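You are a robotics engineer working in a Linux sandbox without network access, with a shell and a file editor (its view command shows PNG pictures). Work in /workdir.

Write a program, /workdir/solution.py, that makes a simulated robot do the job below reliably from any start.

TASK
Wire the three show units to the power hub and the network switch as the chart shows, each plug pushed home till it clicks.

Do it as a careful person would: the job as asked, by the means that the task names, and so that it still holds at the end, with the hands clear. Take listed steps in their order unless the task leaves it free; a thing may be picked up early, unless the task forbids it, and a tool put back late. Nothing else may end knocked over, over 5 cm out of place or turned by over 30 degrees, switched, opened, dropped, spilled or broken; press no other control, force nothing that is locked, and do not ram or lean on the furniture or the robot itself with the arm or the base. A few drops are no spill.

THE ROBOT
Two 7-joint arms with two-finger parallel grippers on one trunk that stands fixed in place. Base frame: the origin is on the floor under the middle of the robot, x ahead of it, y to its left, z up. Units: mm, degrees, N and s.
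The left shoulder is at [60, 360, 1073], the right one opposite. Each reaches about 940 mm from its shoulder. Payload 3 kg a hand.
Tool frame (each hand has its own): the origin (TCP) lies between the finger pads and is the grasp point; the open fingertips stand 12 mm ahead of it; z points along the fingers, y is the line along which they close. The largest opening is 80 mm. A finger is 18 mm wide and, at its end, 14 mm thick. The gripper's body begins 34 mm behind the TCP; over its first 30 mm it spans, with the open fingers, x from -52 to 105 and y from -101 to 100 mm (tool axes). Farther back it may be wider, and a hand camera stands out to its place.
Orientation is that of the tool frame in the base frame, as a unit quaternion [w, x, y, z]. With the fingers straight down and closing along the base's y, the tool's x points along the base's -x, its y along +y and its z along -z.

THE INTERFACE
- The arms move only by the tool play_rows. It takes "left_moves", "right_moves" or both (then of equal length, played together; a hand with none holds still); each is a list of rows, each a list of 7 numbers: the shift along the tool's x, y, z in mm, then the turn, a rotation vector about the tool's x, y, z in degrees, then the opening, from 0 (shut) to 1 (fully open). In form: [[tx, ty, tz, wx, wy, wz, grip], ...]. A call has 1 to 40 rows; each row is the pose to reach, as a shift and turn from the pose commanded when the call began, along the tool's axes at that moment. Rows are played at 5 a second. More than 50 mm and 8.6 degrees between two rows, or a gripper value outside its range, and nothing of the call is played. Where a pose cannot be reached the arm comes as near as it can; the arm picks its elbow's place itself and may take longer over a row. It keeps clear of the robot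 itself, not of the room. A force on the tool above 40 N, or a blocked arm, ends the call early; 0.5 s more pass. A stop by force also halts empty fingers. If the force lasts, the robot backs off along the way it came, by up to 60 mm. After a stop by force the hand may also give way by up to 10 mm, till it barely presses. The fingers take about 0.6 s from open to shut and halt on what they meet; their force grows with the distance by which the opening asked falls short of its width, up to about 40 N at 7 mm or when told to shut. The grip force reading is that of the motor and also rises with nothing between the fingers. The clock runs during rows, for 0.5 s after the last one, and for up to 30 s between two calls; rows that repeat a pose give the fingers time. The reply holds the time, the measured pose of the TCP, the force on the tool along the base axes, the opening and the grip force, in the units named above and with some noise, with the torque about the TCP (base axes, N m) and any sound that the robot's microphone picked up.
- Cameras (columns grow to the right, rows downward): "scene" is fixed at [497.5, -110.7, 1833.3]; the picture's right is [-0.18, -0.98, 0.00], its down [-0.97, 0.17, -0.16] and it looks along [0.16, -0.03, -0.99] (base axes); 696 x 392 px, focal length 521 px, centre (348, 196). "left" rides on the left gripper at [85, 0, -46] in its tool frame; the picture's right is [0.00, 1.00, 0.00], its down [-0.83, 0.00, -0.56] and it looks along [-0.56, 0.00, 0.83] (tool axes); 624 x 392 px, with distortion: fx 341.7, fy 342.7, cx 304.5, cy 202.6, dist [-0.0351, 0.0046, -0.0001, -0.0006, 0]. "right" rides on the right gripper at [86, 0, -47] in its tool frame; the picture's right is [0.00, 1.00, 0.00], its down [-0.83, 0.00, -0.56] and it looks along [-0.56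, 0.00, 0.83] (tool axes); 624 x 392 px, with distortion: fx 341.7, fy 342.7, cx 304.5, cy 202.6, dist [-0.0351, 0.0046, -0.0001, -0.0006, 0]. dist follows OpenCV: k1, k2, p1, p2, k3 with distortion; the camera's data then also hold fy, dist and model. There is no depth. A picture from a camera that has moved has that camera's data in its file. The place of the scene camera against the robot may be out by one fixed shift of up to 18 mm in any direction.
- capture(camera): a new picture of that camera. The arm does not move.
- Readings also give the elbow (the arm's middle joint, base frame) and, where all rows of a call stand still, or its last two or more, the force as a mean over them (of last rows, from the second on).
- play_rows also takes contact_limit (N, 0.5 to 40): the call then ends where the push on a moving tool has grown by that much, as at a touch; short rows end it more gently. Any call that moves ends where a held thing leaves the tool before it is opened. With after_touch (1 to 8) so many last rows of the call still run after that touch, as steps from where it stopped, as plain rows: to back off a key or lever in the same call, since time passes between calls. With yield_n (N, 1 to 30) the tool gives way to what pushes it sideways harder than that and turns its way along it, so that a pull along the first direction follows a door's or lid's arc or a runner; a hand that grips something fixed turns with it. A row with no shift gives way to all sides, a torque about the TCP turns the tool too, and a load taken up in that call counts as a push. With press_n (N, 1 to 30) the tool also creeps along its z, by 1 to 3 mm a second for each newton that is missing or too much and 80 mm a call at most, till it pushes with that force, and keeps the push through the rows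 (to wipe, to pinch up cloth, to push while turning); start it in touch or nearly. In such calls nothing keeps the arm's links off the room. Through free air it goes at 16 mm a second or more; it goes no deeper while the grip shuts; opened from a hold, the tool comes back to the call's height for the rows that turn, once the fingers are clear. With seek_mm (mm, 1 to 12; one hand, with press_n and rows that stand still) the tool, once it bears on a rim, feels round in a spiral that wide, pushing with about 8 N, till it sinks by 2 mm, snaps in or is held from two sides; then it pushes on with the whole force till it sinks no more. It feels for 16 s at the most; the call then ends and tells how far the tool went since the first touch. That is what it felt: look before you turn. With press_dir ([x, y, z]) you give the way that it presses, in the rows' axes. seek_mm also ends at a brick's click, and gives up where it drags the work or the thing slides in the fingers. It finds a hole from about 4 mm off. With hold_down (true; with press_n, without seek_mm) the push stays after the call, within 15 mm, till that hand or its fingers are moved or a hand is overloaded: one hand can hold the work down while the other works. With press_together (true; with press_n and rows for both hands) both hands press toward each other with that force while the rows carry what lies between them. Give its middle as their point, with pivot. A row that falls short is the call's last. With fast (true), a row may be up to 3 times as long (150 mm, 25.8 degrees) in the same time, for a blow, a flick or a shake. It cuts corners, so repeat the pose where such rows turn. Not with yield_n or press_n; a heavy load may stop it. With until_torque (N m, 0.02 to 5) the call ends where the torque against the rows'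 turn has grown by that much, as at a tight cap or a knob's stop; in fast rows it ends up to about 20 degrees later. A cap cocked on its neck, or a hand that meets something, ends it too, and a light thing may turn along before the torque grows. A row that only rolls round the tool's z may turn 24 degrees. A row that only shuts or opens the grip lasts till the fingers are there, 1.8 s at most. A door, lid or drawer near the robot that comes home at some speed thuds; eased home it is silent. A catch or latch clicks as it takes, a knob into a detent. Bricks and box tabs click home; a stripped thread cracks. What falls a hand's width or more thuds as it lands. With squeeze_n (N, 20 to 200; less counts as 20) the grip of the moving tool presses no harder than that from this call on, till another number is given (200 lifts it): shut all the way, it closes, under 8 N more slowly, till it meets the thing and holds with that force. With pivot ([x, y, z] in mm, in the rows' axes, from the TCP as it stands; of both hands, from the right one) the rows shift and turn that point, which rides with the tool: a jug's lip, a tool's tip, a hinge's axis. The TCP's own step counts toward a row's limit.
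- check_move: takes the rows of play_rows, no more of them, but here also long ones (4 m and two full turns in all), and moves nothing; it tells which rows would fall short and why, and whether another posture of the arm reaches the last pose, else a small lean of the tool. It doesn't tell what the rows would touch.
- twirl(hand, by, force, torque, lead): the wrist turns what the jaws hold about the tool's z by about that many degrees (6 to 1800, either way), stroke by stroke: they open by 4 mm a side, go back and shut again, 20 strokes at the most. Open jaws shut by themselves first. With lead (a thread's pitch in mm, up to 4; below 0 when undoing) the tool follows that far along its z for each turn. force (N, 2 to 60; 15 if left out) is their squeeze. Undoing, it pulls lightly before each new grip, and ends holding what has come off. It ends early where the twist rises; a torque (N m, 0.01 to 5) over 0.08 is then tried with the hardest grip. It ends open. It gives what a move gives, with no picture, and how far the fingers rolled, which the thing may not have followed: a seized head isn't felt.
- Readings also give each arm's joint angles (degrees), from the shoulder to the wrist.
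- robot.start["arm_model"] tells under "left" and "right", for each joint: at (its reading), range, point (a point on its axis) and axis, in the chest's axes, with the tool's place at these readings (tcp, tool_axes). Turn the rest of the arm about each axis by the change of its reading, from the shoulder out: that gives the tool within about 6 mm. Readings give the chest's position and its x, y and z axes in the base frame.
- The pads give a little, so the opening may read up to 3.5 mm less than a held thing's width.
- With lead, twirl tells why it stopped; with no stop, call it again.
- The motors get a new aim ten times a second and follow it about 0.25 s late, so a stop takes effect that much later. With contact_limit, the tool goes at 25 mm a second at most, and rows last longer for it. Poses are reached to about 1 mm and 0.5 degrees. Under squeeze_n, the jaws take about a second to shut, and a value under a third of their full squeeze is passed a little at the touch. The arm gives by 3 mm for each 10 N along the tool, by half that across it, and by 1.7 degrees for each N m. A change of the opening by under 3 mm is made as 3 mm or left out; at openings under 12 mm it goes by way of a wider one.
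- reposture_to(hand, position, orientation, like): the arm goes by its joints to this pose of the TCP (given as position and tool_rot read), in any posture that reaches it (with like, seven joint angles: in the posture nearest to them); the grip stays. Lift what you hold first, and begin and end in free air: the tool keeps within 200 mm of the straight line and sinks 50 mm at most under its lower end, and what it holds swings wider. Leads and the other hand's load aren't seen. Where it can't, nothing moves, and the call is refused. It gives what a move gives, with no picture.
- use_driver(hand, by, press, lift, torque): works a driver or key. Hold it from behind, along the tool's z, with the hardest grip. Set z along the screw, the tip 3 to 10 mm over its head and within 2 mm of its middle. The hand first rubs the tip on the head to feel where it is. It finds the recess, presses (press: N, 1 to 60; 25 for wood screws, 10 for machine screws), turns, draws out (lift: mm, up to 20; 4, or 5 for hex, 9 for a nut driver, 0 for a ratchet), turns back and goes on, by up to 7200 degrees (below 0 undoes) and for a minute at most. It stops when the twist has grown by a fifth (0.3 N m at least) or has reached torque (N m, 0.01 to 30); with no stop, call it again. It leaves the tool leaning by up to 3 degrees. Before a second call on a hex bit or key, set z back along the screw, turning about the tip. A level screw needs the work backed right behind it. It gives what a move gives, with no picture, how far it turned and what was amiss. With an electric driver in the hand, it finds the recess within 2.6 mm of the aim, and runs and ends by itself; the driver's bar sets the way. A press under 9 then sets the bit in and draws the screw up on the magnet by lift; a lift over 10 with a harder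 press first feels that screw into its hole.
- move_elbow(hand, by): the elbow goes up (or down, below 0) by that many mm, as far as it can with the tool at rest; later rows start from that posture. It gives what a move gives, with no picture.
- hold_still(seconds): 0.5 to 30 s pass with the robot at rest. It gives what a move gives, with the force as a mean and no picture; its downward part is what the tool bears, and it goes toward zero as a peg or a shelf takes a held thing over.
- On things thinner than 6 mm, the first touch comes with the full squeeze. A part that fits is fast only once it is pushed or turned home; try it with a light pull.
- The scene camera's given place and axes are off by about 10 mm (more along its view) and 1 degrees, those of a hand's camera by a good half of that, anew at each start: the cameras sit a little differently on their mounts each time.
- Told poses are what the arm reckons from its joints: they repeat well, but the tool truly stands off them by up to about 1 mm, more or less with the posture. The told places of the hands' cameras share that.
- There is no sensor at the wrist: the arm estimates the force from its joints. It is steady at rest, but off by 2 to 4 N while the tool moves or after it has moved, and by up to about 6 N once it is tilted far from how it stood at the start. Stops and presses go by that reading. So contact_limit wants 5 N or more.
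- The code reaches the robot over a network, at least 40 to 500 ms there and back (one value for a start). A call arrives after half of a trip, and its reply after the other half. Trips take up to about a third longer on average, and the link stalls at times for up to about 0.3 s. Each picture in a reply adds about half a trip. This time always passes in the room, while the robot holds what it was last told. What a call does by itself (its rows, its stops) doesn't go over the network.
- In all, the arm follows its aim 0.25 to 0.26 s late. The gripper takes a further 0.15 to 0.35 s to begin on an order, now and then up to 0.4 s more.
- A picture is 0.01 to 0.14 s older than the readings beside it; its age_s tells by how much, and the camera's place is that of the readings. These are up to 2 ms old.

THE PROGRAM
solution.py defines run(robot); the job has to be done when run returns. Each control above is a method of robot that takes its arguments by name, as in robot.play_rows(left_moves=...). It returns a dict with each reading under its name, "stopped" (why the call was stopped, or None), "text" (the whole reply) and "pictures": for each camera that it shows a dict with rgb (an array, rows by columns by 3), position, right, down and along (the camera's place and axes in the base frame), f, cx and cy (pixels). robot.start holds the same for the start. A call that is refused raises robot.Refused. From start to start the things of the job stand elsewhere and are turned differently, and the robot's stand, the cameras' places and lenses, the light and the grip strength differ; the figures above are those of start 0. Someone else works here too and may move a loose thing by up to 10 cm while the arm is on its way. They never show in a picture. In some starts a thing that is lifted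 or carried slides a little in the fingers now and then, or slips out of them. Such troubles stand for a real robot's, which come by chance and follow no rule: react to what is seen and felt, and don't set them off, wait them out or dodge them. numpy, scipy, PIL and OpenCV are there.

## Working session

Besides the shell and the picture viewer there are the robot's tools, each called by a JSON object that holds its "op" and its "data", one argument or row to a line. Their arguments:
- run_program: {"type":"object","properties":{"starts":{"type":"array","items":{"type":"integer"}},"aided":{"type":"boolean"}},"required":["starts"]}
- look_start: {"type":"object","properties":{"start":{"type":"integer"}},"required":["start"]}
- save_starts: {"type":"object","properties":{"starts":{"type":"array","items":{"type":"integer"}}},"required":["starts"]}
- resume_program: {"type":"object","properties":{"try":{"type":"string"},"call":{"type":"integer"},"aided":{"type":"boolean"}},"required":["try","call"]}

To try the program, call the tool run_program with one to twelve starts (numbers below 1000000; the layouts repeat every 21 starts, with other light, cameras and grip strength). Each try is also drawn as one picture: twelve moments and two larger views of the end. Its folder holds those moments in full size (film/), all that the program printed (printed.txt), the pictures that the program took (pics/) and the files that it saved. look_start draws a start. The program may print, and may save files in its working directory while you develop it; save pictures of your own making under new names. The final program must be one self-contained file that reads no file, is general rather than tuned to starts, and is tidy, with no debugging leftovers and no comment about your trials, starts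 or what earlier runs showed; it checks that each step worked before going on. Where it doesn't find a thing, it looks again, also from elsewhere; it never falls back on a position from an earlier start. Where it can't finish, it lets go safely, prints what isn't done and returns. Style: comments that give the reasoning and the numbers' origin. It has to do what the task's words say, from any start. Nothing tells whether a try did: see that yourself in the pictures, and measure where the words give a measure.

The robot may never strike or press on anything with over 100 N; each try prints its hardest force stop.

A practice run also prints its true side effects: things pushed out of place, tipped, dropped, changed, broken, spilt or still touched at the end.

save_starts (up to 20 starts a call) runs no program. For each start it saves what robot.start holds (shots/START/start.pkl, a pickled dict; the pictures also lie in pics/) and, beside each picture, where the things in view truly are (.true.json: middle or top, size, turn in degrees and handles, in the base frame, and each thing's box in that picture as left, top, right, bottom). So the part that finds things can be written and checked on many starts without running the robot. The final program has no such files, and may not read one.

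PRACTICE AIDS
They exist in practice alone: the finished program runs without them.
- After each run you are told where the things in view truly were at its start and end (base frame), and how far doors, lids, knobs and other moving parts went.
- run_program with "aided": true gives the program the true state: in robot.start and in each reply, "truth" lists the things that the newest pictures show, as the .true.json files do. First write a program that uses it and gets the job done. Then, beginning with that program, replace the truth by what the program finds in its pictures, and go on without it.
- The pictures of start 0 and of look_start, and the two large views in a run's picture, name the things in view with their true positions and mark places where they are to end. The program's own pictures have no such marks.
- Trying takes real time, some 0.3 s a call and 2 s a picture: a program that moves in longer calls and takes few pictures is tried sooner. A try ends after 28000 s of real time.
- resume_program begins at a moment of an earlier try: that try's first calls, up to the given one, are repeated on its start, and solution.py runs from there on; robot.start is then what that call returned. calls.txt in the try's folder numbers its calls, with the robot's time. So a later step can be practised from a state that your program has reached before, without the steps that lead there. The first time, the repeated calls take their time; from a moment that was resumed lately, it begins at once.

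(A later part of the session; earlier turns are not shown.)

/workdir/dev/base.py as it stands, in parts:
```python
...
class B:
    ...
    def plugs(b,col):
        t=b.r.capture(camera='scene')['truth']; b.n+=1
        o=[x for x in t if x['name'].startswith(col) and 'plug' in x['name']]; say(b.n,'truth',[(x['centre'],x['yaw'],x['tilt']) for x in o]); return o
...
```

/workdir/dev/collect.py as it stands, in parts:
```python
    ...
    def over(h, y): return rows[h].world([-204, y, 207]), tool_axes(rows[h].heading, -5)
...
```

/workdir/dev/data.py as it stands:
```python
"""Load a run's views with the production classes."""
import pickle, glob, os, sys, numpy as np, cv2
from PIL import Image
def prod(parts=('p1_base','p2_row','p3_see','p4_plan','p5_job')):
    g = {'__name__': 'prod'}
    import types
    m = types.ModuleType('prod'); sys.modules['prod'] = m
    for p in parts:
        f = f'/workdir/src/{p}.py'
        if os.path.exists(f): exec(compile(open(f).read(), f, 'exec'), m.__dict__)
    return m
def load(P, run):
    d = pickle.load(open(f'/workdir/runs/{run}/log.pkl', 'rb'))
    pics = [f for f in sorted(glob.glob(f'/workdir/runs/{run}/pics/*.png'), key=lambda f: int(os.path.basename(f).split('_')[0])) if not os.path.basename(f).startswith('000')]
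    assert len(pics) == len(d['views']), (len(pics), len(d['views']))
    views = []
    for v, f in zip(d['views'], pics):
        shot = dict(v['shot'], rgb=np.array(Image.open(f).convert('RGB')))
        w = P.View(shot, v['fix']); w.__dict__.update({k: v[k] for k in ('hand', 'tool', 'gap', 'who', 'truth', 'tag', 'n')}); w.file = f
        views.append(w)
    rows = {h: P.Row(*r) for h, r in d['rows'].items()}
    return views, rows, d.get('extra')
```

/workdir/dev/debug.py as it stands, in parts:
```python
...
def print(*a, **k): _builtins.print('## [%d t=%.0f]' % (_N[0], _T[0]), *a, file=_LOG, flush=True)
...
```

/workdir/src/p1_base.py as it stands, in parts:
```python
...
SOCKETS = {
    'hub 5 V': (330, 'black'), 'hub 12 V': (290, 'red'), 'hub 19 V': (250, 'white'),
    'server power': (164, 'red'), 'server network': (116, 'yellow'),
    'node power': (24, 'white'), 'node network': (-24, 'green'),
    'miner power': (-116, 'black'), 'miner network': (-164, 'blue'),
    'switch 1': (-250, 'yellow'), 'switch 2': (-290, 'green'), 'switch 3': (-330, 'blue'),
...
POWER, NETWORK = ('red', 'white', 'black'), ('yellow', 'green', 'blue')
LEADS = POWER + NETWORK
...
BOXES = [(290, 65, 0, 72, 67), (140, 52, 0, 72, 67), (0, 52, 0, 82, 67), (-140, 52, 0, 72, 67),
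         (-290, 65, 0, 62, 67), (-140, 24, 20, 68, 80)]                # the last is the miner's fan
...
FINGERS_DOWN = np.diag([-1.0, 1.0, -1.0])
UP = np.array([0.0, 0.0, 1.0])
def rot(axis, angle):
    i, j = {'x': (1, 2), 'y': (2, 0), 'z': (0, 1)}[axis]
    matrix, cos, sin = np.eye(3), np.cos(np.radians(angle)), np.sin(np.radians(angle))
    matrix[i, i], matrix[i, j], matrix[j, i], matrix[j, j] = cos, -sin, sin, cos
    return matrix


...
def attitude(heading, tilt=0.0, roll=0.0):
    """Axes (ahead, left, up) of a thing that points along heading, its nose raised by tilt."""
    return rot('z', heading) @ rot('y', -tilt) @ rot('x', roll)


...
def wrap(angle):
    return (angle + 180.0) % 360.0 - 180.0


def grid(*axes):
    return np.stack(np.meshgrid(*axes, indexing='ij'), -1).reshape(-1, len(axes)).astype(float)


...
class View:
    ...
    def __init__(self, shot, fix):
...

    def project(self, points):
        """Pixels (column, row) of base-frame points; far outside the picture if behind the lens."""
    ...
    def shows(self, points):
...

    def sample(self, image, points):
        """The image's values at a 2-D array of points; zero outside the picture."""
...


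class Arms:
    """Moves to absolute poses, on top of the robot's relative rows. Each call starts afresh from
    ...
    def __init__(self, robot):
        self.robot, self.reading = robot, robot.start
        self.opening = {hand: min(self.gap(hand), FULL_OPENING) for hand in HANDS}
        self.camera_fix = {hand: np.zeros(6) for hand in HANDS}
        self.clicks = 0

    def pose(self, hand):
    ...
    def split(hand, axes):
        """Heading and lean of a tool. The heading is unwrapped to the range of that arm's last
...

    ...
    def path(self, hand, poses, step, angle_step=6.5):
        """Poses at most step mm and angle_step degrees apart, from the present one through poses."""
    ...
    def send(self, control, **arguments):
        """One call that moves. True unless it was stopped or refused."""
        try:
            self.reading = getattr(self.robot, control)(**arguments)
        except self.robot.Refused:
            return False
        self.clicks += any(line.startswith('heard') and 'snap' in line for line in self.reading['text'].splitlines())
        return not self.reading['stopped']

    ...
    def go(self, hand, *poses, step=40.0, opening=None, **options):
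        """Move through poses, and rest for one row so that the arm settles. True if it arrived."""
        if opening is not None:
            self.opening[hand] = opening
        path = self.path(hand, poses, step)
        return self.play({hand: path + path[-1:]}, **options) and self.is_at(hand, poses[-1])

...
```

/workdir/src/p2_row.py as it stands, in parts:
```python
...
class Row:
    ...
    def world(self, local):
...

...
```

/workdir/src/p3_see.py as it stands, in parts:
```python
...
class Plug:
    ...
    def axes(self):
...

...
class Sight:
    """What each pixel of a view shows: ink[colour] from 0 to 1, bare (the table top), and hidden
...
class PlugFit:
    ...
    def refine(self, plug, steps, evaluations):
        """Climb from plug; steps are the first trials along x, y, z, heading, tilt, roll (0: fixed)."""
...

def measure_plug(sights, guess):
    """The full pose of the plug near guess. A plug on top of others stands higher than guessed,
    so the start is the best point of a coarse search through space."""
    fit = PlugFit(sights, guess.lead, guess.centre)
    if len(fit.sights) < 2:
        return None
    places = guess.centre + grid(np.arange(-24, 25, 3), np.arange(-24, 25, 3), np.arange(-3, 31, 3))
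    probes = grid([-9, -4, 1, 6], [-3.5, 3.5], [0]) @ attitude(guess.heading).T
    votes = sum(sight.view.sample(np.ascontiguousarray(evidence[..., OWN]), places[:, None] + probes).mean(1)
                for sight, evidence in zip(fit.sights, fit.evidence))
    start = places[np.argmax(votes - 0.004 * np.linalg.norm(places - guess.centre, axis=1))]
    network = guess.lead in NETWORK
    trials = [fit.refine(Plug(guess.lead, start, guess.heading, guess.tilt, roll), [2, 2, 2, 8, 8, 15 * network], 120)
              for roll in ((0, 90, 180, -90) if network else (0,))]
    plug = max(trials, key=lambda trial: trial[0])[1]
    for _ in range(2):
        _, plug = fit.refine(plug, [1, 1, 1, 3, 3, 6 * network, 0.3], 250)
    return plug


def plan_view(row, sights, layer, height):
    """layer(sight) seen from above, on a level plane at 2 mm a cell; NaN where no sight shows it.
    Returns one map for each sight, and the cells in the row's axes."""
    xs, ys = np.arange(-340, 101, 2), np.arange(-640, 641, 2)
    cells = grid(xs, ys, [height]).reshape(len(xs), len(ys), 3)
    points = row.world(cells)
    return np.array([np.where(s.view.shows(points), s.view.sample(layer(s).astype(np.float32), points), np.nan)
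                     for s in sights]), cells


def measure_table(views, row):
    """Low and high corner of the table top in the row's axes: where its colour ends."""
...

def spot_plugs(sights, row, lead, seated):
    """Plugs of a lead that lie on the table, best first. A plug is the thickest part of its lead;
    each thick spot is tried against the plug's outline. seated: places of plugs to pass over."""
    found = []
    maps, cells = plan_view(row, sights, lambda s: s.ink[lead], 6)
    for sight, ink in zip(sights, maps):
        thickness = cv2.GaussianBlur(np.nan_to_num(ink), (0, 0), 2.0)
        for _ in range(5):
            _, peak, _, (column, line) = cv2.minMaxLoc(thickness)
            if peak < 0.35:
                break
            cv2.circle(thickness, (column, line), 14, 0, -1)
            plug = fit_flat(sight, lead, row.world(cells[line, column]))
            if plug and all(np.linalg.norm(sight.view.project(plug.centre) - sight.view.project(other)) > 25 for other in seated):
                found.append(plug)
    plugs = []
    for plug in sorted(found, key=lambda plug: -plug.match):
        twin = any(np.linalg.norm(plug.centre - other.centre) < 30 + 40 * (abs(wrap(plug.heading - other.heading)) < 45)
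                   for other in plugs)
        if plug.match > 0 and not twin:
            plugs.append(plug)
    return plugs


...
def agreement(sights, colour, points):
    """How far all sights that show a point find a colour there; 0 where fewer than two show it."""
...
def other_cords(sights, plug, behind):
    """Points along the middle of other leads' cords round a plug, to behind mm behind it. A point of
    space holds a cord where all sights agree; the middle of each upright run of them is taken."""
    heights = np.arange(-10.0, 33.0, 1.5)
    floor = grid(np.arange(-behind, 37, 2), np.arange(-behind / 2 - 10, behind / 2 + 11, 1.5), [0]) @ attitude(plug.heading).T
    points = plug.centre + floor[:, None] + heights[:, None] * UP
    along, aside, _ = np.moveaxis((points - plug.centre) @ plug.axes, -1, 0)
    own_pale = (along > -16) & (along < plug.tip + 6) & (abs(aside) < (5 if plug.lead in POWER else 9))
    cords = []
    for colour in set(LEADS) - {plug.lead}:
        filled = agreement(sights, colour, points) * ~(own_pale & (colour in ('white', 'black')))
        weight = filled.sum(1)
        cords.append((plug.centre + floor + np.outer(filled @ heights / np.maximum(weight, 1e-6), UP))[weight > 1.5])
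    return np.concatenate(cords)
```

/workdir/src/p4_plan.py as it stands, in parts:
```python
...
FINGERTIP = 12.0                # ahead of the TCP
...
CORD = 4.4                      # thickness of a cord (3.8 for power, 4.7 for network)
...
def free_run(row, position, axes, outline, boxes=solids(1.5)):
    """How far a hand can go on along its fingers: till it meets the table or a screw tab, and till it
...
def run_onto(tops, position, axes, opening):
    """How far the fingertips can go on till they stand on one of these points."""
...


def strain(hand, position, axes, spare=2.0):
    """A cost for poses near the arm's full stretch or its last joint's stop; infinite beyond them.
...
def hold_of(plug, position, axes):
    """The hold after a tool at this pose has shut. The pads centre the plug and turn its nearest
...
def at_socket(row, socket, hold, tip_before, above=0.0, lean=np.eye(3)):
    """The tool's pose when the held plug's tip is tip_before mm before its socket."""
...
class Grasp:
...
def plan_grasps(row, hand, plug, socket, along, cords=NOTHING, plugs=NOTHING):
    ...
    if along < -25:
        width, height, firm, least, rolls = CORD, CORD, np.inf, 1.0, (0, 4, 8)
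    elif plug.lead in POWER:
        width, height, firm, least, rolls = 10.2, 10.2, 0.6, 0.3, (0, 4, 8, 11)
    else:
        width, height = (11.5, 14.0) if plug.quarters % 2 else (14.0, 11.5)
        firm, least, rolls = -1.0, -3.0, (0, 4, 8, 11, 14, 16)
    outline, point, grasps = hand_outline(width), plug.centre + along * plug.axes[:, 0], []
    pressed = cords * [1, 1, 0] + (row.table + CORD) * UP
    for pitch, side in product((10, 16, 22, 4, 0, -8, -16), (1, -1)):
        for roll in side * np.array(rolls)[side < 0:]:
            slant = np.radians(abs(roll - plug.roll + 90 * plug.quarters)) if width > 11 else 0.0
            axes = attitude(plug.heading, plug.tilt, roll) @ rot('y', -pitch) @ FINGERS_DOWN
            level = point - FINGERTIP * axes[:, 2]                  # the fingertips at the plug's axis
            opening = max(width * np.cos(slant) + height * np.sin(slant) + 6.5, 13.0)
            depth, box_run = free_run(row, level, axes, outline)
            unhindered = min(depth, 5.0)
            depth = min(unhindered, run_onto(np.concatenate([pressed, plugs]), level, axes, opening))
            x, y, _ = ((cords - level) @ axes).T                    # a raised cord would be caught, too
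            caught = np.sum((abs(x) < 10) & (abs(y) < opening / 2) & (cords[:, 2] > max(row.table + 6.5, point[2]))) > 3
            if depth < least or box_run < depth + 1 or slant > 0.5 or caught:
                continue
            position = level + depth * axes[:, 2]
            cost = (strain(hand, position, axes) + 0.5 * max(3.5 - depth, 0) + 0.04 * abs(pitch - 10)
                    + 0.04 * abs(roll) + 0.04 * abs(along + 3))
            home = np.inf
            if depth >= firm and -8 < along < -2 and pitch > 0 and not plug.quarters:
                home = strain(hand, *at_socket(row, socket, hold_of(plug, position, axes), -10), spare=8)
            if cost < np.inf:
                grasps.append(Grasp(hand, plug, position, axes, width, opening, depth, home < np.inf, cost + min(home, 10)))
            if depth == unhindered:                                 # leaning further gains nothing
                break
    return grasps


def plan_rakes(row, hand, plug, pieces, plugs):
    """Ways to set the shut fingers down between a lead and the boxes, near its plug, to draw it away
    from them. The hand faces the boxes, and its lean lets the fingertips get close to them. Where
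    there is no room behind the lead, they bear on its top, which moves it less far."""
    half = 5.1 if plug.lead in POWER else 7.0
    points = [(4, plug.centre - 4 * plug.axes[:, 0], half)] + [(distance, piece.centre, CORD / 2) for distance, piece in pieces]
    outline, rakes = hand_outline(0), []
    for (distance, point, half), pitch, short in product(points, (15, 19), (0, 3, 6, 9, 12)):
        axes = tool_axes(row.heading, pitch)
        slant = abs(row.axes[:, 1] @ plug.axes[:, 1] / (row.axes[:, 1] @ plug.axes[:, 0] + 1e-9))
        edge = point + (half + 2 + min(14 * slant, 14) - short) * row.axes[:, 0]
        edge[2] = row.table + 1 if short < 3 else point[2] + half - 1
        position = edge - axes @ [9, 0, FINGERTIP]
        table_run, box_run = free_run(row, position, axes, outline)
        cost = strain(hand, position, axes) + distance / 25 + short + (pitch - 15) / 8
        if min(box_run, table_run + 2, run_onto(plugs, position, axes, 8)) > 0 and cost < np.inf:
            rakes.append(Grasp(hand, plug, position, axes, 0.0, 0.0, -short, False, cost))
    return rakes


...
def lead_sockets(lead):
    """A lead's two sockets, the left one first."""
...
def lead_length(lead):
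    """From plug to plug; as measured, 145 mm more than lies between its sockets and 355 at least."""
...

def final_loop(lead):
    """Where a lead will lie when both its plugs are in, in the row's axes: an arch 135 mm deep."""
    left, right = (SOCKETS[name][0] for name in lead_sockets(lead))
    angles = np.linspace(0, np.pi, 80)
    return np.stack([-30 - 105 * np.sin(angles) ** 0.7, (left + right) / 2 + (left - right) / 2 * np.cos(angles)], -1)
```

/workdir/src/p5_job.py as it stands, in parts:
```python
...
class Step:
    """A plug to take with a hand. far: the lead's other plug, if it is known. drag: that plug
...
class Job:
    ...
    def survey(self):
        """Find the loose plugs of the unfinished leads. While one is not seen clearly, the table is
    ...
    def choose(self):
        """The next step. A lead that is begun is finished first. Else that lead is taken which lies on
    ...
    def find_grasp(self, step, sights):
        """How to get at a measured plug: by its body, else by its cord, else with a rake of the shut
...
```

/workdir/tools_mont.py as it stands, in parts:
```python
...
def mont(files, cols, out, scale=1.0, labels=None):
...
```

```bash
cd /workdir && cat > dev/replay.py <<'EOF'
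"""Rebuild a Job at one of a run's steps from its stored pictures."""
import sys,re; sys.path[:0]=['/workdir','/workdir/dev']
from data import *
np.set_printoptions(precision=1,suppress=True)
P=prod(); P.print=lambda *a:None
def _f(x): return '[' + ' '.join('%.1f' % v for v in x) + ']'
P.Plug.__repr__ = lambda p: '%s%s h%.0f t%.1f r%.0f m%.2f' % (p.lead, _f(p.centre), p.heading, p.tilt, p.roll, p.match)
def _lean(axes):
    h = P.Arms.split('left', axes)[0]; z = P.attitude(h).T @ axes[:, 2]; return 'h%.0f p%.0f r%.0f' % (P.wrap(h), np.degrees(np.arctan2(z[0], -z[2])), np.degrees(np.arcsin(z[1])))
P.Grasp.__repr__ = lambda g: '%s %s %s w%.1f q%.1f %s c%.1f' % (g.hand, _f(g.position), _lean(g.axes), g.width, g.depth, 'DIRECT' if g.direct else 'move' if g.width else 'rake', g.cost)
P.Step.__repr__ = lambda s: '%s %r -> %s%s c%.1f' % (s.hand, s.plug, s.socket, ' DRAG' if s.drag else '', s.cost)
_cache={}
def steps_of(run):
    out=[]; seated=set(); cur=None
    for l in open(f'/workdir/runs/{run}/log.txt'):
        m=re.match(r'## \[(\d+) t=\d+\] step (\w+) (\w+)\[(.*?)\] h(\S+) .*?-> (.*?)( DRAG)?( ASIDE)? c',l)
        if m:
            cur=dict(n=int(m[1]),hand=m[2],lead=m[3],centre=np.array(m[4].split(),float),heading=float(m[5]),socket=m[6],drag=bool(m[7]),seated=set(seated)); out.append(cur)
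        elif cur and 'push_home' in l and 'heard: snap' in l: seated.add(cur['socket'])
        elif l.startswith('##') and 'unseated' in l: seated.discard(l.split('unseated ')[1].strip())
    return out
class FakeArms:
    def can_reach(s,*a): return True
def job_at(run,n):
    if run not in _cache: _cache.clear(); _cache[run]=load(P,run)
    views,rows,_=_cache[run]
    S=steps_of(run); st=next(s for s in S if s['n']>=n); n=st['n']; nxt=min([s['n'] for s in S if s['n']>n]+[1e9])
    J=P.Job.__new__(P.Job); arms=P.Arms; P.Arms=lambda r:FakeArms(); P.Job.__init__(J,None); P.Arms=arms
    J.rows=rows; J.seated=set(st['seated'])
    first=[v for v in views if v.who in('<listcomp>','picture_table')][:4]; J.table=P.measure_table(first,rows['left'])
    O=[]
    for v in reversed([v for v in views if v.n<=n]):
        if v.who not in('<listcomp>','picture_table'): break
        O.insert(0,v)
    batches=[O[i:i+4] for i in range(0,len(O),4)]
    def picture_table(**k):
        b=batches.pop(0) if batches else []
        return [P.Sight(v,rows[v.hand],J.table) for v in b]
    J.picture_table=picture_table
    close=[v for v in views if n<v.n<nxt and v.who=='look_closely']
    def look_closely(hand,centre,heading,stands):
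        r=[P.Sight(v,rows[v.hand],J.table) for v in close[:len(stands)]]; del close[:len(stands)]; return r
    J.look_closely=look_closely; J.close=close
    J.survey()
    plug=P.Plug(st['lead'],st['centre'],st['heading'])
    return J,P.Step(0,st['hand'],plug,st['socket'],None,st['drag'])
def draw(sight,pts,col,im=None):
    im=sight.view.rgb[...,::-1].copy() if im is None else im
    for p in sight.view.project(np.asarray(pts).reshape(-1,3)): cv2.circle(im,(int(p[0]),int(p[1])),1,col,-1)
    return im
EOF
cat > dev/t9.py <<'EOF'
from replay import *
from tools_mont import mont
ims=[];lab=[]
for a in sys.argv[1:]:
    run,n=a.split(':'); J,st=job_at(run,int(n))
    S=J.look_closely(0,0,0,[0]*3); S2=[P.Sight(v,J.rows[v.hand],J.table) for v in J.close[:2]]
    plug=P.measure_plug(S,st.plug); st.plug=plug
    g=J.find_grasp(st,S) if plug else None
    print(a,plug,'|',g)
    if not plug: continue
    cords=P.other_cords(S+S2,plug,135 if S2 else 40)
    for s in [S[0],S[2]]+S2[:1]+[S[1]]*(not S2):
        im=draw(s,cords,(255,0,255))
        if g: im=draw(s,g.position+P.grid([-9,9],[-g.opening/2-14,-g.opening/2,g.opening/2,g.opening/2+14],[12])@g.axes.T,(0,255,0),im)
        ims.append(im[::-1,::-1].copy()); lab.append(a[4:])
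mont(ims,3,'/workdir/v/a.png',0.8,lab)
EOF
cd dev && python3 t9.py 013_start4:67 013_start18:386 013_start7:354 013_start20:342; grep -h "^200 " ../runs/013_start20/log.txt; grep -A3 "^ *200\b" ../runs/013_start20/calls.txt | head -5 | cut -c1-300
```

```text
013_start4:67 red[787.1 188.9 773.3] h-1 t2.1 r0 m0.77 | left [751.9 189.5 779.0] h-1 p10 r0 w4.4 q5.0 move c11.2
013_start18:386 yellow[657.3 89.6 744.9] h87 t-4.7 r-1 m0.51 | left [656.3 30.7 753.9] h92 p10 r-0 w4.4 q3.5 move c13.0
013_start7:354 yellow[641.3 257.6 745.2] h93 t-4.0 r3 m0.30 | left [639.7 261.5 754.2] h94 p-0 r-8 w14.0 q2.6 move c11.3
013_start20:342 white[689.6 183.0 744.8] h98 t0.8 r0 m0.44 | left [689.4 171.2 755.1] h98 p-7 r-11 w10.2 q1.3 move c12.7
200 push_home right {'seek_mm': 5, 'press_n': 27} t 418.6 [782.0, -216.0, 782.3] F [0.0, 2.4, -1.6] gap 8.8 ['the right tool went since the first touch: [7.0, 0.0, -0.2]', 'stopped in row 5 (right hand): it sank and bears again, or is held from two sides; the commanded pose is now the measured one']
200 418.6 s play_rows
201 424.1 s play_rows
202 426.5 s play_rows
203 438.7 s play_rows
```

View /workdir/v/a.png

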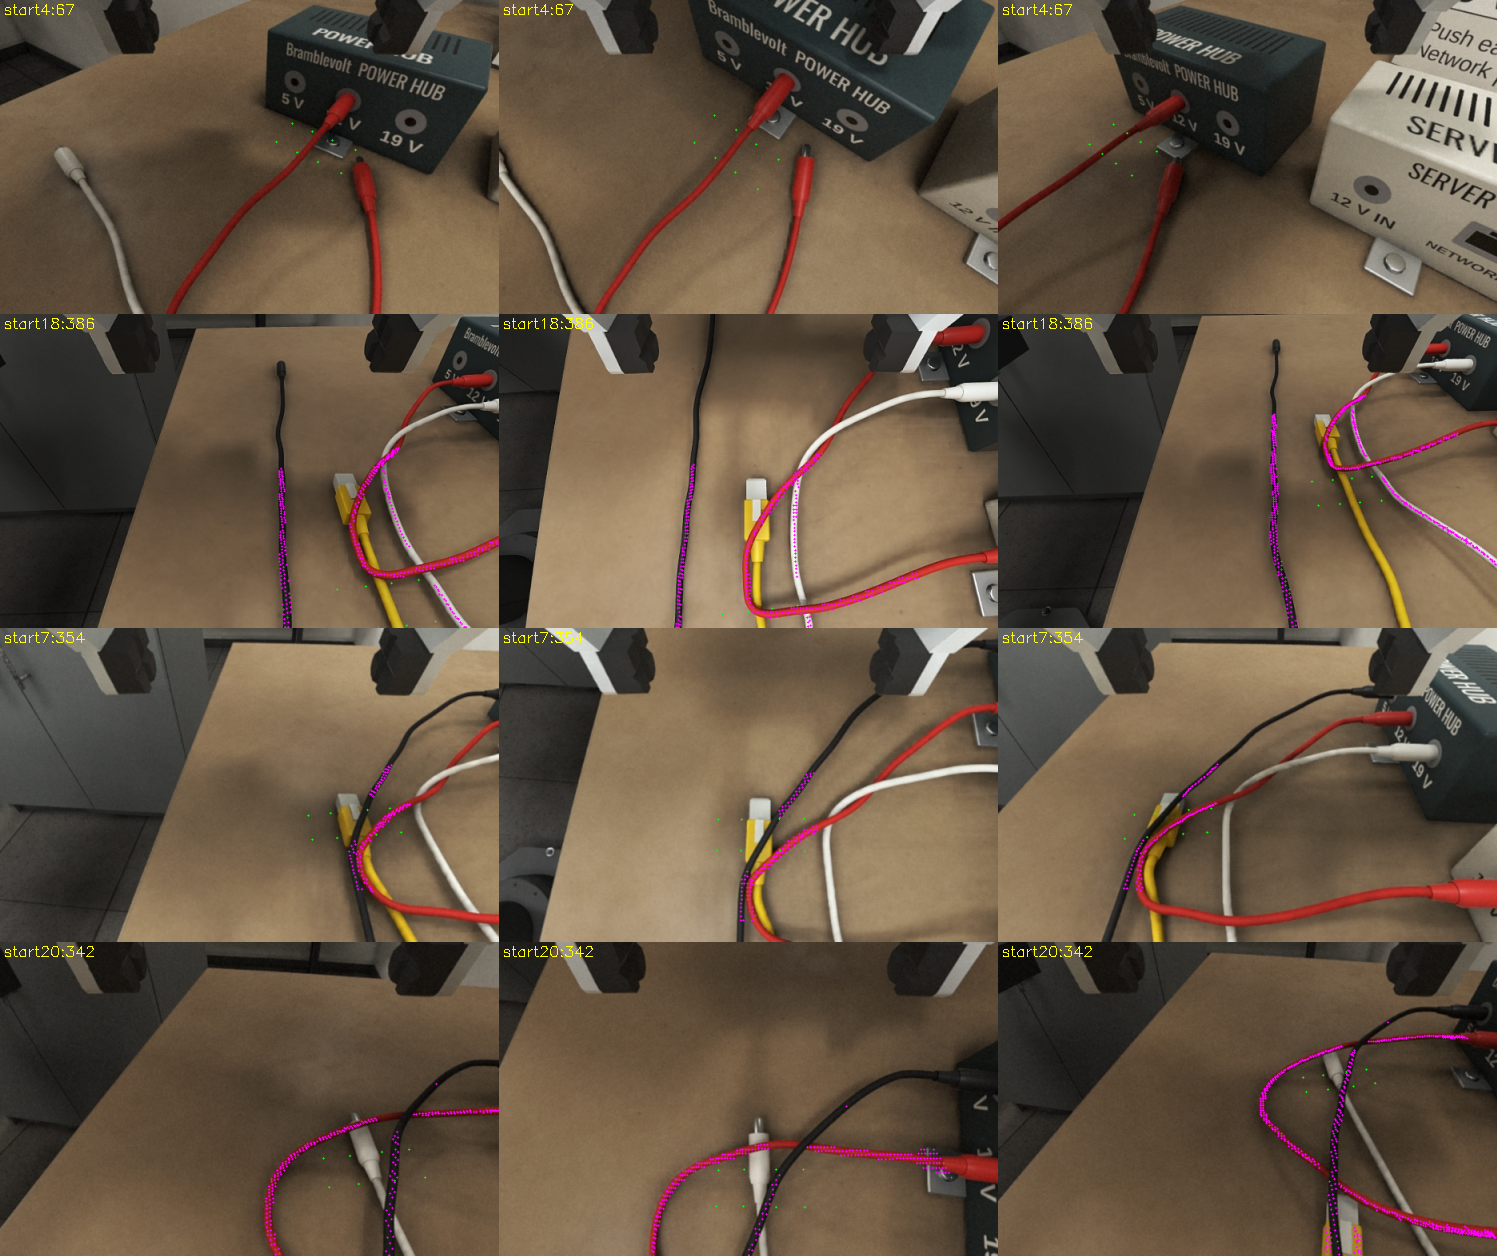

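```bash
cd /workdir/dev && cat > t10.py <<'EOF'
from replay import *
from tools_mont import mont
ims=[];lab=[]
for run in sys.argv[1:]:
    views,rows,_=load(P,run)
    C=[v for v in views if v.who=='look_closely'][-10:]
    for v in C[:6]: ims.append(v.rgb[::-1,::-1,::-1].copy()); lab.append(f'{run[4:]} {v.n}')
mont(ims,3,'/workdir/v/a.png',0.8,lab)
EOF
python3 t10.py 013_start7 013_start14
```

```text
(no output)
```

View /workdir/v/a.png

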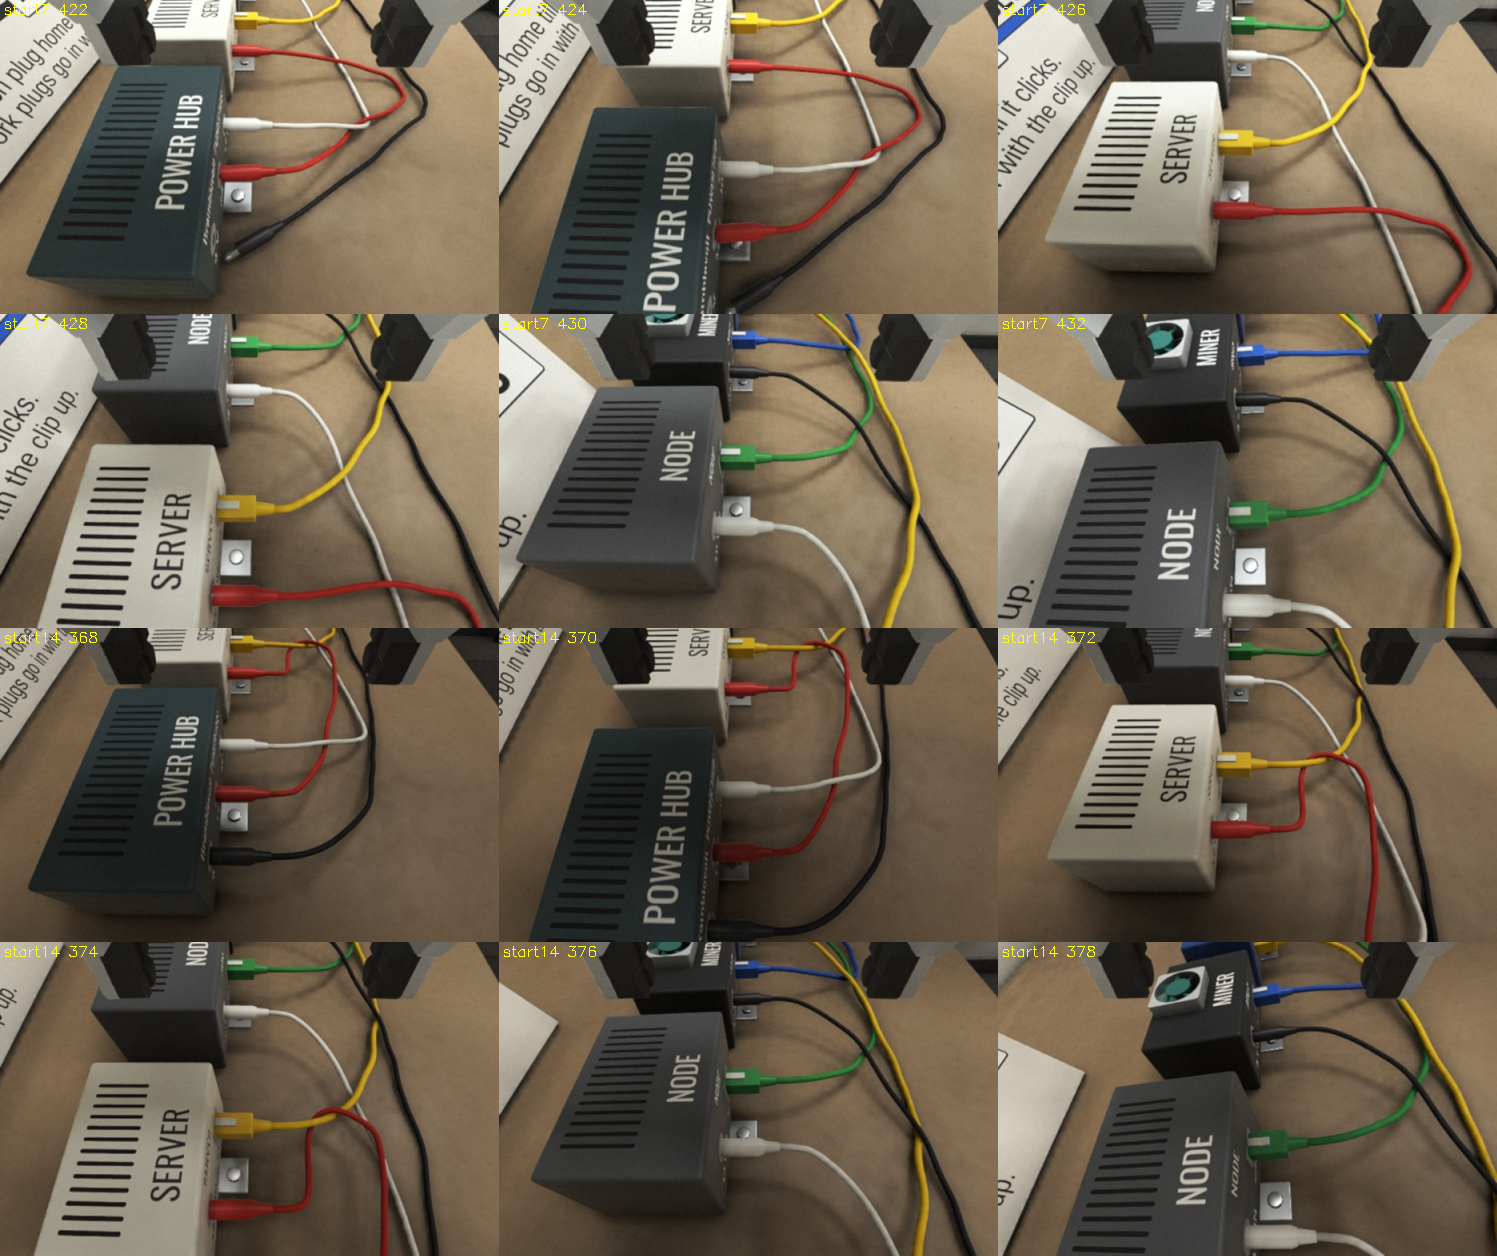

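```bash
cd /workdir/dev && cat > t10.py <<'EOF'
from replay import *
for run in sys.argv[1:]:
    views,rows,_=load(P,run)
    first=[v for v in views if v.who in('<listcomp>','picture_table')][:4]; table=P.measure_table(first,rows['left'])
    C=[v for v in views if v.who=='look_closely'][-10:]; o=[]
    for i,(offset,hw,*_) in enumerate(P.BOXES[:5]):
        row=rows[C[2*i].hand]; S=[P.Sight(v,row,table) for v in C[2*i:2*i+2]]
        for name,(y,lead) in P.SOCKETS.items():
            if abs(y-offset)<hw:
                pts=row.sockets[name]+P.grid(-np.arange(6,33,2),[-1.5,0,1.5],[0])@row.axes.T
                r=[]
                for s in S:
                    clear=s.view.sample((~s.hidden).astype(np.float32),pts[None]); ink=s.view.sample(s.ink[lead].astype(np.float32),pts[None])
                    r.append((ink*clear).sum()/clear.sum() if clear.sum()>5 else np.nan)
                o.append(f'{lead[:3]} {r[0]:.1f}/{r[1]:.1f}')
    print(run[4:],' '.join(o))
EOF
python3 t10.py $(cd ../runs; ls -d 013_*)
```

```text
start0 bla 0.7/0.3 red 1.0/1.0 whi 0.9/0.6 red 1.0/1.0 yel 1.0/0.9 whi 0.0/0.0 gre 1.0/0.8 bla 0.9/0.6 blu 1.0/0.7 yel 1.0/0.8 gre 0.9/1.0 blu 0.8/0.7
start1 bla 0.8/nan red 1.0/1.0 whi 0.9/0.6 red 1.0/1.0 yel 1.0/0.8 whi 0.5/0.9 gre 1.0/nan bla 1.0/0.5 blu 1.0/0.7 yel 1.0/0.8 gre 0.9/1.0 blu 0.8/nan
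start13 bla 0.9/0.4 red 1.0/1.0 whi 0.8/0.4 red 1.0/1.0 yel 1.0/0.9 whi 0.5/0.5 gre 1.0/0.9 bla 1.0/0.5 blu 1.0/0.8 yel 1.0/0.9 gre 0.9/1.0 blu 0.8/0.8
start14 bla 0.7/0.5 red 1.0/1.0 whi 0.8/0.4 red 1.0/1.0 yel 1.0/0.8 whi 0.4/0.5 gre 1.0/0.9 bla 1.0/0.5 blu 1.0/0.8 yel 1.0/0.9 gre 0.9/1.0 blu 0.9/0.8
start15 bla 0.7/0.5 red 1.0/1.0 whi 0.8/0.4 red 1.0/1.0 yel 1.0/0.8 whi 0.6/0.9 gre 1.0/0.8 bla 1.0/0.5 blu 1.0/0.7 yel 1.0/0.9 gre 0.9/1.0 blu 0.9/0.8
start18 bla 0.8/0.5 red 1.0/1.0 whi 0.9/0.8 red 0.0/0.0 yel 1.0/0.9 whi 0.7/1.0 gre 1.0/0.8 bla 1.0/0.5 blu 1.0/0.8 yel 1.0/0.9 gre 0.9/1.0 blu 0.9/0.8
start2 bla 0.6/0.5 red 1.0/1.0 whi 0.9/0.5 red 1.0/1.0 yel 1.0/0.9 whi 0.7/0.7 gre 1.0/1.0 bla 1.0/0.5 blu 1.0/0.7 yel 0.0/0.0 gre 0.9/1.0 blu 0.8/nan
start20 bla 0.7/nan red 1.0/1.0 whi 0.9/0.7 red 1.0/1.0 yel 1.0/0.9 whi 0.6/0.9 gre 1.0/0.7 bla 1.0/0.5 blu 1.0/0.7 yel 1.0/0.9 gre 1.0/0.9 blu 0.8/nan
start4 bla 0.8/0.5 red 1.0/1.0 whi 1.0/0.8 red 1.0/1.0 yel 1.0/0.8 whi 0.9/1.0 gre 1.0/0.8 bla 1.0/0.5 blu 1.0/0.8 yel 1.0/0.8 gre 0.9/1.0 blu 0.8/0.8
start5 bla 0.7/0.5 red 1.0/1.0 whi 0.9/0.6 red 1.0/1.0 yel 1.0/0.8 whi 0.5/0.9 gre 1.0/0.9 bla 1.0/0.6 blu 1.0/0.8 yel 1.0/0.9 gre 0.9/1.0 blu 0.9/0.8
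start7 bla 0.4/0.1 red 0.9/0.8 whi 0.9/0.5 red 1.0/1.0 yel 1.0/0.8 whi 0.7/0.6 gre 1.0/0.9 bla 0.9/0.5 blu 1.0/0.8 yel 1.0/0.8 gre 0.9/1.0 blu 0.8/nan
start9 bla 0.7/0.4 red 0.0/0.0 whi 1.0/0.5 red 1.0/1.0 yel 1.0/0.8 whi 0.5/0.8 gre 1.0/0.9 bla 0.9/0.5 blu 1.0/0.8 yel 1.0/0.8 gre 0.9/1.0 blu 0.8/nan
```

```bash
cd /workdir/dev && cat > t10.py <<'EOF'
from replay import *
for run in sys.argv[1:]:
    views,rows,_=load(P,run)
    first=[v for v in views if v.who in('<listcomp>','picture_table')][:4]; table=P.measure_table(first,rows['left'])
    C=[v for v in views if v.who=='look_closely'][-10:]; o=[]; A=[P.Sight(v,rows[v.hand],table) for v in C]
    for name,(y,lead) in P.SOCKETS.items():
        if lead not in ('black','white'): continue
        r=[]
        for s in A:
            row=rows[s.view.hand]
            pts=row.sockets[name]+P.grid(-np.arange(6,41,2),[-1.,0,1.],[0])@row.axes.T
            clear=s.view.sample((~s.hidden).astype(np.float32),pts[None])>0.99; ink=s.view.sample(s.ink[lead].astype(np.float32),pts[None]); bare=s.view.sample(s.bare.astype(np.float32),pts[None])
            met=s.view.sample(s.metal.astype(np.float32),pts[None])
            if clear.sum()>12 and np.linalg.norm(pts[0]-s.view.origin)<230: r.append(f'{ink[clear].mean()*9.9:.0f}{(1-bare[clear]).mean()*9.9:.0f}'.replace('10','X'))
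        o.append(f'{lead[:3]} '+' '.join(r)+' |')
    print(run[4:].ljust(8),' '.join(o))
EOF
python3 t10.py $(cd ../runs; ls -d 013_*)
```

```text
start0   bla 7X 4X | whi 9X 6X | whi 00 00 00 | bla 9X 5X |
start1   bla 9X | whi 9X 6X | whi 9X 5X 9X | bla XX 5X |
start13  bla 9X 5X | whi 8X 4X | whi 89 5X 5X | bla 98 99 4X |
start14  bla 79 59 | whi 8X 4X | whi 9X 4X 5X | bla 99 99 4X |
start15  bla 79 49 | whi 8X 4X | whi 9X 6X 9X | bla 99 4X |
start18  bla 8X 5X | whi 9X 7X | whi XX 7X XX | bla 98 59 |
start2   bla 7X 5X | whi 9X 5X | whi 78 58 69 | bla 88 XX 5X |
start20  bla 68 | whi 89 7X | whi 9X 6X 9X | bla 99 4X |
start4   bla 8X 5X | whi XX 8X | whi XX 9X XX | bla 99 4X |
start5   bla 8X 5X | whi 9X 6X | whi XX 5X 9X | bla 99 69 |
start7   bla 35 | whi 9X 5X | whi XX 7X 6X | bla 55 88 58 |
start9   bla 7X 5X | whi XX 5X | whi XX 5X 8X | bla 34 88 49 |
```

```bash
cd /workdir/dev && cat > t11.py <<'EOF'
from replay import *
from tools_mont import mont
ims=[]
for run in sys.argv[1:]:
    views,rows,_=load(P,run); O=views[-4:]
    xs=np.arange(10,-230,-1.1); ys=np.arange(400,-400,-1.1); cells=P.grid(xs,ys,[3]).reshape(len(xs),len(ys),3); pts=rows['left'].world(cells)
    best=np.argmin([np.where(v.shows(pts),np.linalg.norm(pts-v.origin,axis=-1),1e5) for v in O],axis=0)
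    im=np.choose(best[...,None],[v.sample(v.rgb,pts) for v in O])[...,::-1].copy()
    for l,c in zip(P.LEADS,[(0,0,255),(255,255,255),(0,0,0),(0,255,255),(0,255,0),(255,0,0)]):
        for x,y in P.final_loop(l)[::2]: cv2.circle(im,(int((400-y)/1.1),int((10-x)/1.1)),1,c,-1)
    ims.append(im)
mont(ims,2,'/workdir/v/a.png',1,sys.argv[1:])
EOF
python3 t11.py 013_start1 013_start4 013_start5 013_start13 013_start14 013_start15 013_start20 013_start9 013_start18 013_start7
```

```text
(no output)
```

View /workdir/v/a.png

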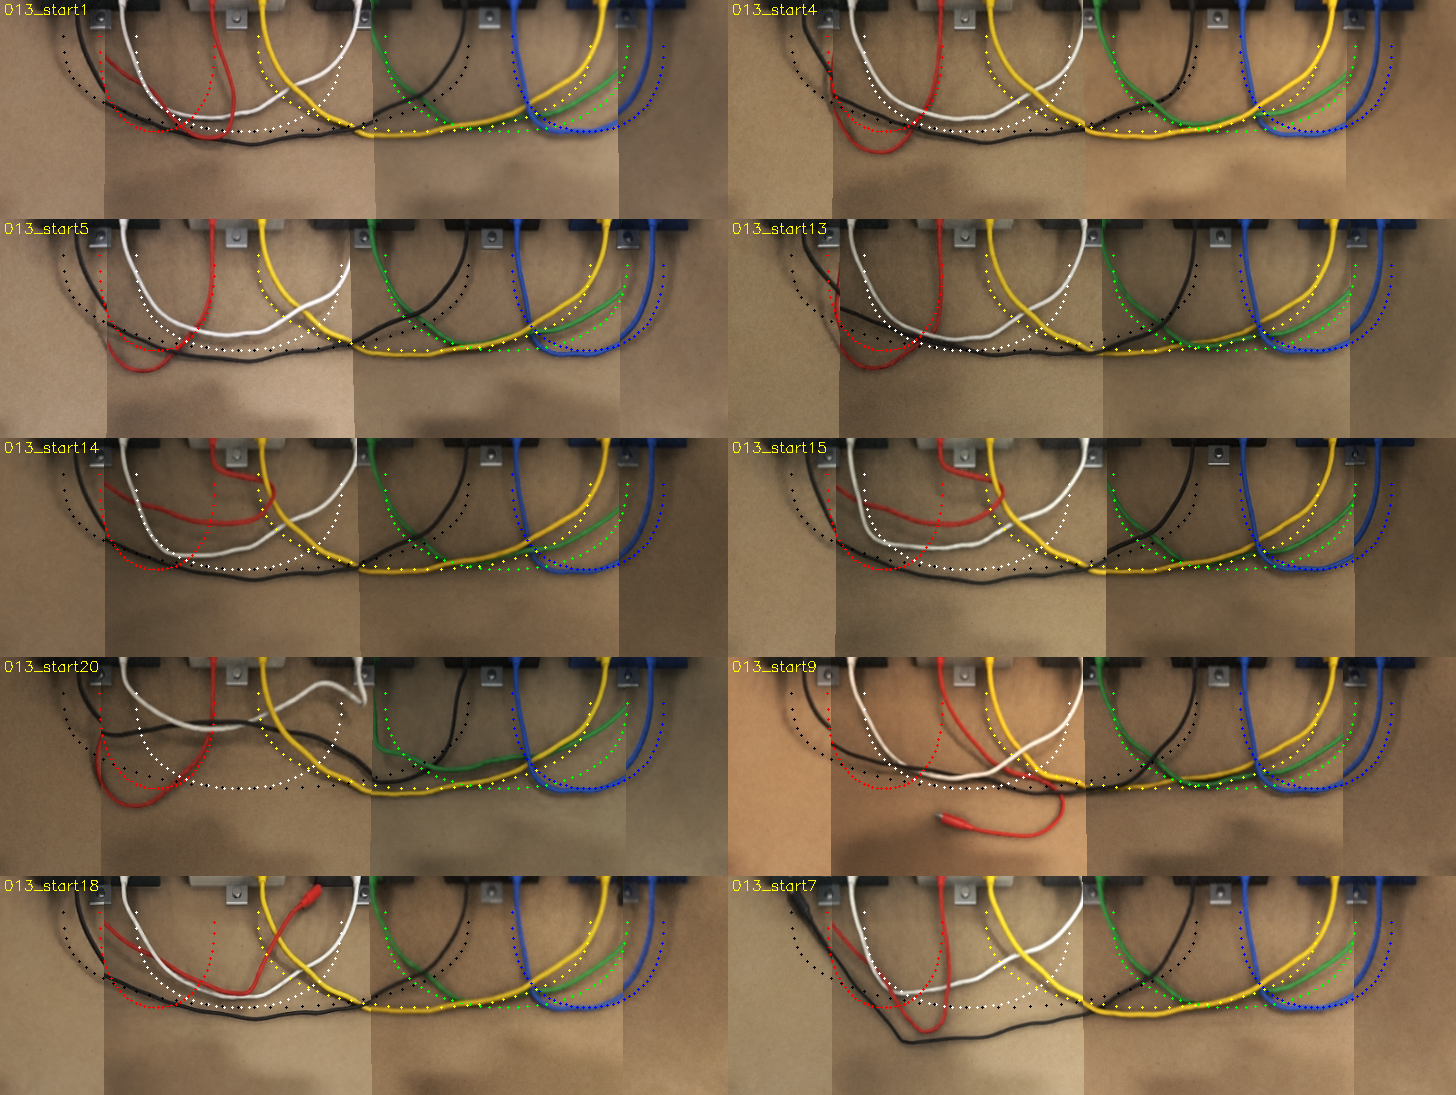

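```bash
cd /workdir && cp -r src src_013 && python3 - <<'EOF'
import re
def sub(f, a, b, n=1):
    s=open(f).read(); assert s.count(a)>=1, (f,a); assert n!=1 or s.count(a)==1, (f,a,s.count(a)); open(f,'w').write(s.replace(a,b))
p1,p3,p4,p5=[f'src/{n}.py' for n in ('p1_base','p3_see','p4_plan','p5_job')]
# ---- sounds
sub(p1,"        self.clicks = 0\n","        self.clicks = self.pops = 0             # heard so far: plugs going home, plugs coming out\n")
sub(p1,"""        self.clicks += any(line.startswith('heard') and 'snap' in line for line in self.reading['text'].splitlines())
""","""        heard = ' '.join(line for line in self.reading['text'].splitlines() if line.startswith('heard'))
        self.clicks += heard.count('snap')
        self.pops += heard.count('pop')
""")
sub(p1,"""        self.opening[hand] = opening
        self.send('play_rows', **{hand + '_moves': rows})
""","""        self.opening[hand] = opening
        return self.send('play_rows', **{hand + '_moves': rows})
""")
# ---- seeing
sub(p3,'''def measure_plug(sights, guess):
    """The full pose of the plug near guess. A plug on top of others stands higher than guessed,
    so the start is the best point of a coarse search through space."""''','''def measure_plug(sights, guess, row, seated):
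    """The full pose of the loose plug near guess, or None. A plug on top of others stands higher than
    guessed, so the start is the best point of a coarse search through space, away from seated plugs."""''')
sub(p3,"""    probes = grid([-9, -4, 1, 6], [-3.5, 3.5], [0]) @ attitude(guess.heading).T
""","""    for other in seated:
        places = places[np.linalg.norm(places - other.centre, axis=1) > 20]
    probes = grid([-9, -4, 1, 6], [-3.5, 3.5], [0]) @ attitude(guess.heading).T
""")
sub(p3,"""        _, plug = fit.refine(plug, [1, 1, 1, 3, 3, 6 * network, 0.3], 250)
    return plug
""","""        _, plug = fit.refine(plug, [1, 1, 1, 3, 3, 6 * network, 0.3], 250)
    # Cords that cross can look like a plug, but one that would stick in the table.
    lowest = plug.centre[2] - plug.tip * abs(plug.axes[2, 0]) - row.table
    apart = all(np.linalg.norm(plug.centre - other.centre) > 12 for other in seated)
    return plug if plug.match > 0.25 and lowest > -3 and apart else None
""")
sub(p3,'''def spot_plugs(sights, row, lead, seated):
    """Plugs of a lead that lie on the table, best first. A plug is the thickest part of its lead;
    each thick spot is tried against the plug's outline. seated: places of plugs to pass over."""''','''def spot_plugs(sights, row, lead, seated, decoys):
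    """Plugs of a lead that lie on the table, best first. A plug is the thickest part of its lead;
    each thick spot is tried against the plug's outline. Seated plugs are passed over, and a find
    at one of the decoy places counts for less."""''')
sub(p3,"""            if plug and all(np.linalg.norm(sight.view.project(plug.centre) - sight.view.project(other)) > 25 for other in seated):
                found.append(plug)
""","""            if plug and all(np.linalg.norm(np.subtract(*sight.view.project(np.array([plug.centre, other.centre])))) > 25
                            for other in seated):
                plug.match -= 0.3 * sum(np.linalg.norm(plug.centre - place) < 18 for place in decoys)
                found.append(plug)
""")
sub(p3,"""    own_pale = (along > -16) & (along < plug.tip + 6) & (abs(aside) < (5 if plug.lead in POWER else 9))
    cords = []
    for colour in set(LEADS) - {plug.lead}:
        filled = agreement(sights, colour, points) * ~(own_pale & (colour in ('white', 'black')))
""","""    # The plug's own tip looks white in the light and black in the shade; a clip looks white.
    own = (along < plug.tip + 6) & (abs(aside) < (5 if plug.lead in POWER else 9))
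    pale_from = {'white': 8 if plug.lead in POWER else -6, 'black': 8}
    cords = []
    for colour in set(LEADS) - {plug.lead}:
        filled = agreement(sights, colour, points) * ~(own & (along > pale_from.get(colour, np.inf)))
""")
sub(p3,'''def plan_view(row''','''def is_there(sights, plug):
    """Whether all sights show something along a seated plug's axis, and of its colour. Shade takes
    up to half the ink from a white or black plug, so merely hiding the table counts as well."""
    probes = (plug.centre + grid(np.arange(-28, 7, 2), [-1, 0, 1], [0]) @ plug.axes.T)[None]
    shares = []
    for sight in sights:
        clear = sight.view.sample((~sight.hidden).astype(np.float32), probes) > 0.99
        if clear.sum() > 12:
            shares.append(sight.view.sample((sight.ink[plug.lead] + 1 - sight.bare) / 2, probes)[clear].mean())
    return min(shares, default=0) > 0.45


def plan_view(row''')
# ---- planning
s=open(p4).read()
a=s.index("    pressed = cords * [1, 1, 0]"); b=s.index("def plan_rakes")
s=s[:a]+'''    pressed = cords * [1, 1, 0] + (row.table + CORD) * UP
    for pitch, side in product((10, 16, 22, 4, 0, -8, -16), (1, -1)):
        for roll in side * np.array(rolls)[side < 0:]:
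            slant = abs(roll - plug.roll + 90 * plug.quarters) if width > 11 else 0.0
            axes = attitude(plug.heading, plug.tilt, roll) @ rot('y', -pitch) @ FINGERS_DOWN
            level = point - FINGERTIP * axes[:, 2]                  # the fingertips at the plug's axis
            opening = max(rot('z', slant)[1, :2] @ [height, width] + 6.5, 13.0)
            depth, box_run = free_run(row, level, axes, outline)
            unhindered = min(depth, 5.0)
            depth = min(unhindered, run_onto(np.concatenate([pressed, plugs]), level, axes, opening))
            # Other cords between the jaws would be caught too, unless they pass under a plug's body.
            x, y, _ = abs((cords - level) @ axes).T
            raised = cords[:, 2] - max(row.table + 6.5, point[2])
            caught = np.sum((x < 11) & (y < opening / 2) & ((raised > 0) | (width == CORD))) > 3
            bent = np.sort(np.append(raised[(x < 11) & (y < opening / 2 + 15)], [0] * 4))[-4]
            if depth < least or box_run < depth + 1 or slant > 29 or caught or bent > 14:
                continue
            position = level + depth * axes[:, 2]
            cost = (strain(hand, position, axes) + 0.5 * max(3.5 - depth, 0) + 0.15 * max(slant - 14, 0) + 0.3 * bent
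                    + 0.04 * abs(pitch - 10) + 0.04 * abs(roll) + 0.04 * abs(along + 3))
            home = np.inf
            if depth >= firm and -8 < along < -2 and pitch > 0 and not plug.quarters:
                home = strain(hand, *at_socket(row, socket, hold_of(plug, position, axes), -10), spare=14)
            if cost < np.inf:
                grasps.append(Grasp(hand, plug, position, axes, width, opening, depth, home < np.inf, cost + min(home, 10)))
            if depth == unhindered and slant <= 14 + abs(roll) / 4:         # leaning further gains nothing
                break
    return grasps


'''+s[b:]
a=s.index("def final_loop")
s=s[:a]+'''def final_loop(lead):
    """Where a lead will lie when both its plugs are in, in the row's axes: it leaves them 30 mm before
    the boxes and bows out like half an ellipse, which is about 2.15 times its half axes' diagonal long."""
    left, right = (SOCKETS[name][0] for name in lead_sockets(lead))
    half_span, angles = (left - right) / 2, np.linspace(0, np.pi, 80)
    depth = np.sqrt(((lead_length(lead) - 55) / 2.15) ** 2 - half_span ** 2)
    return np.stack([-30 - depth * np.sin(angles) ** 0.8, (left + right) / 2 + half_span * np.cos(angles)], -1)
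'''
open(p4,'w').write(s)
EOF
grep -n "opening = max" src/p4_plan.py; python3 -c "
import numpy as np
c,s=np.cos(.3),np.sin(.3); print('rot z row1 = [sin, cos]')"
```

```text
103:            opening = max(rot('z', slant)[1, :2] @ [height, width] + 6.5, 13.0)
rot z row1 = [sin, cos]
```

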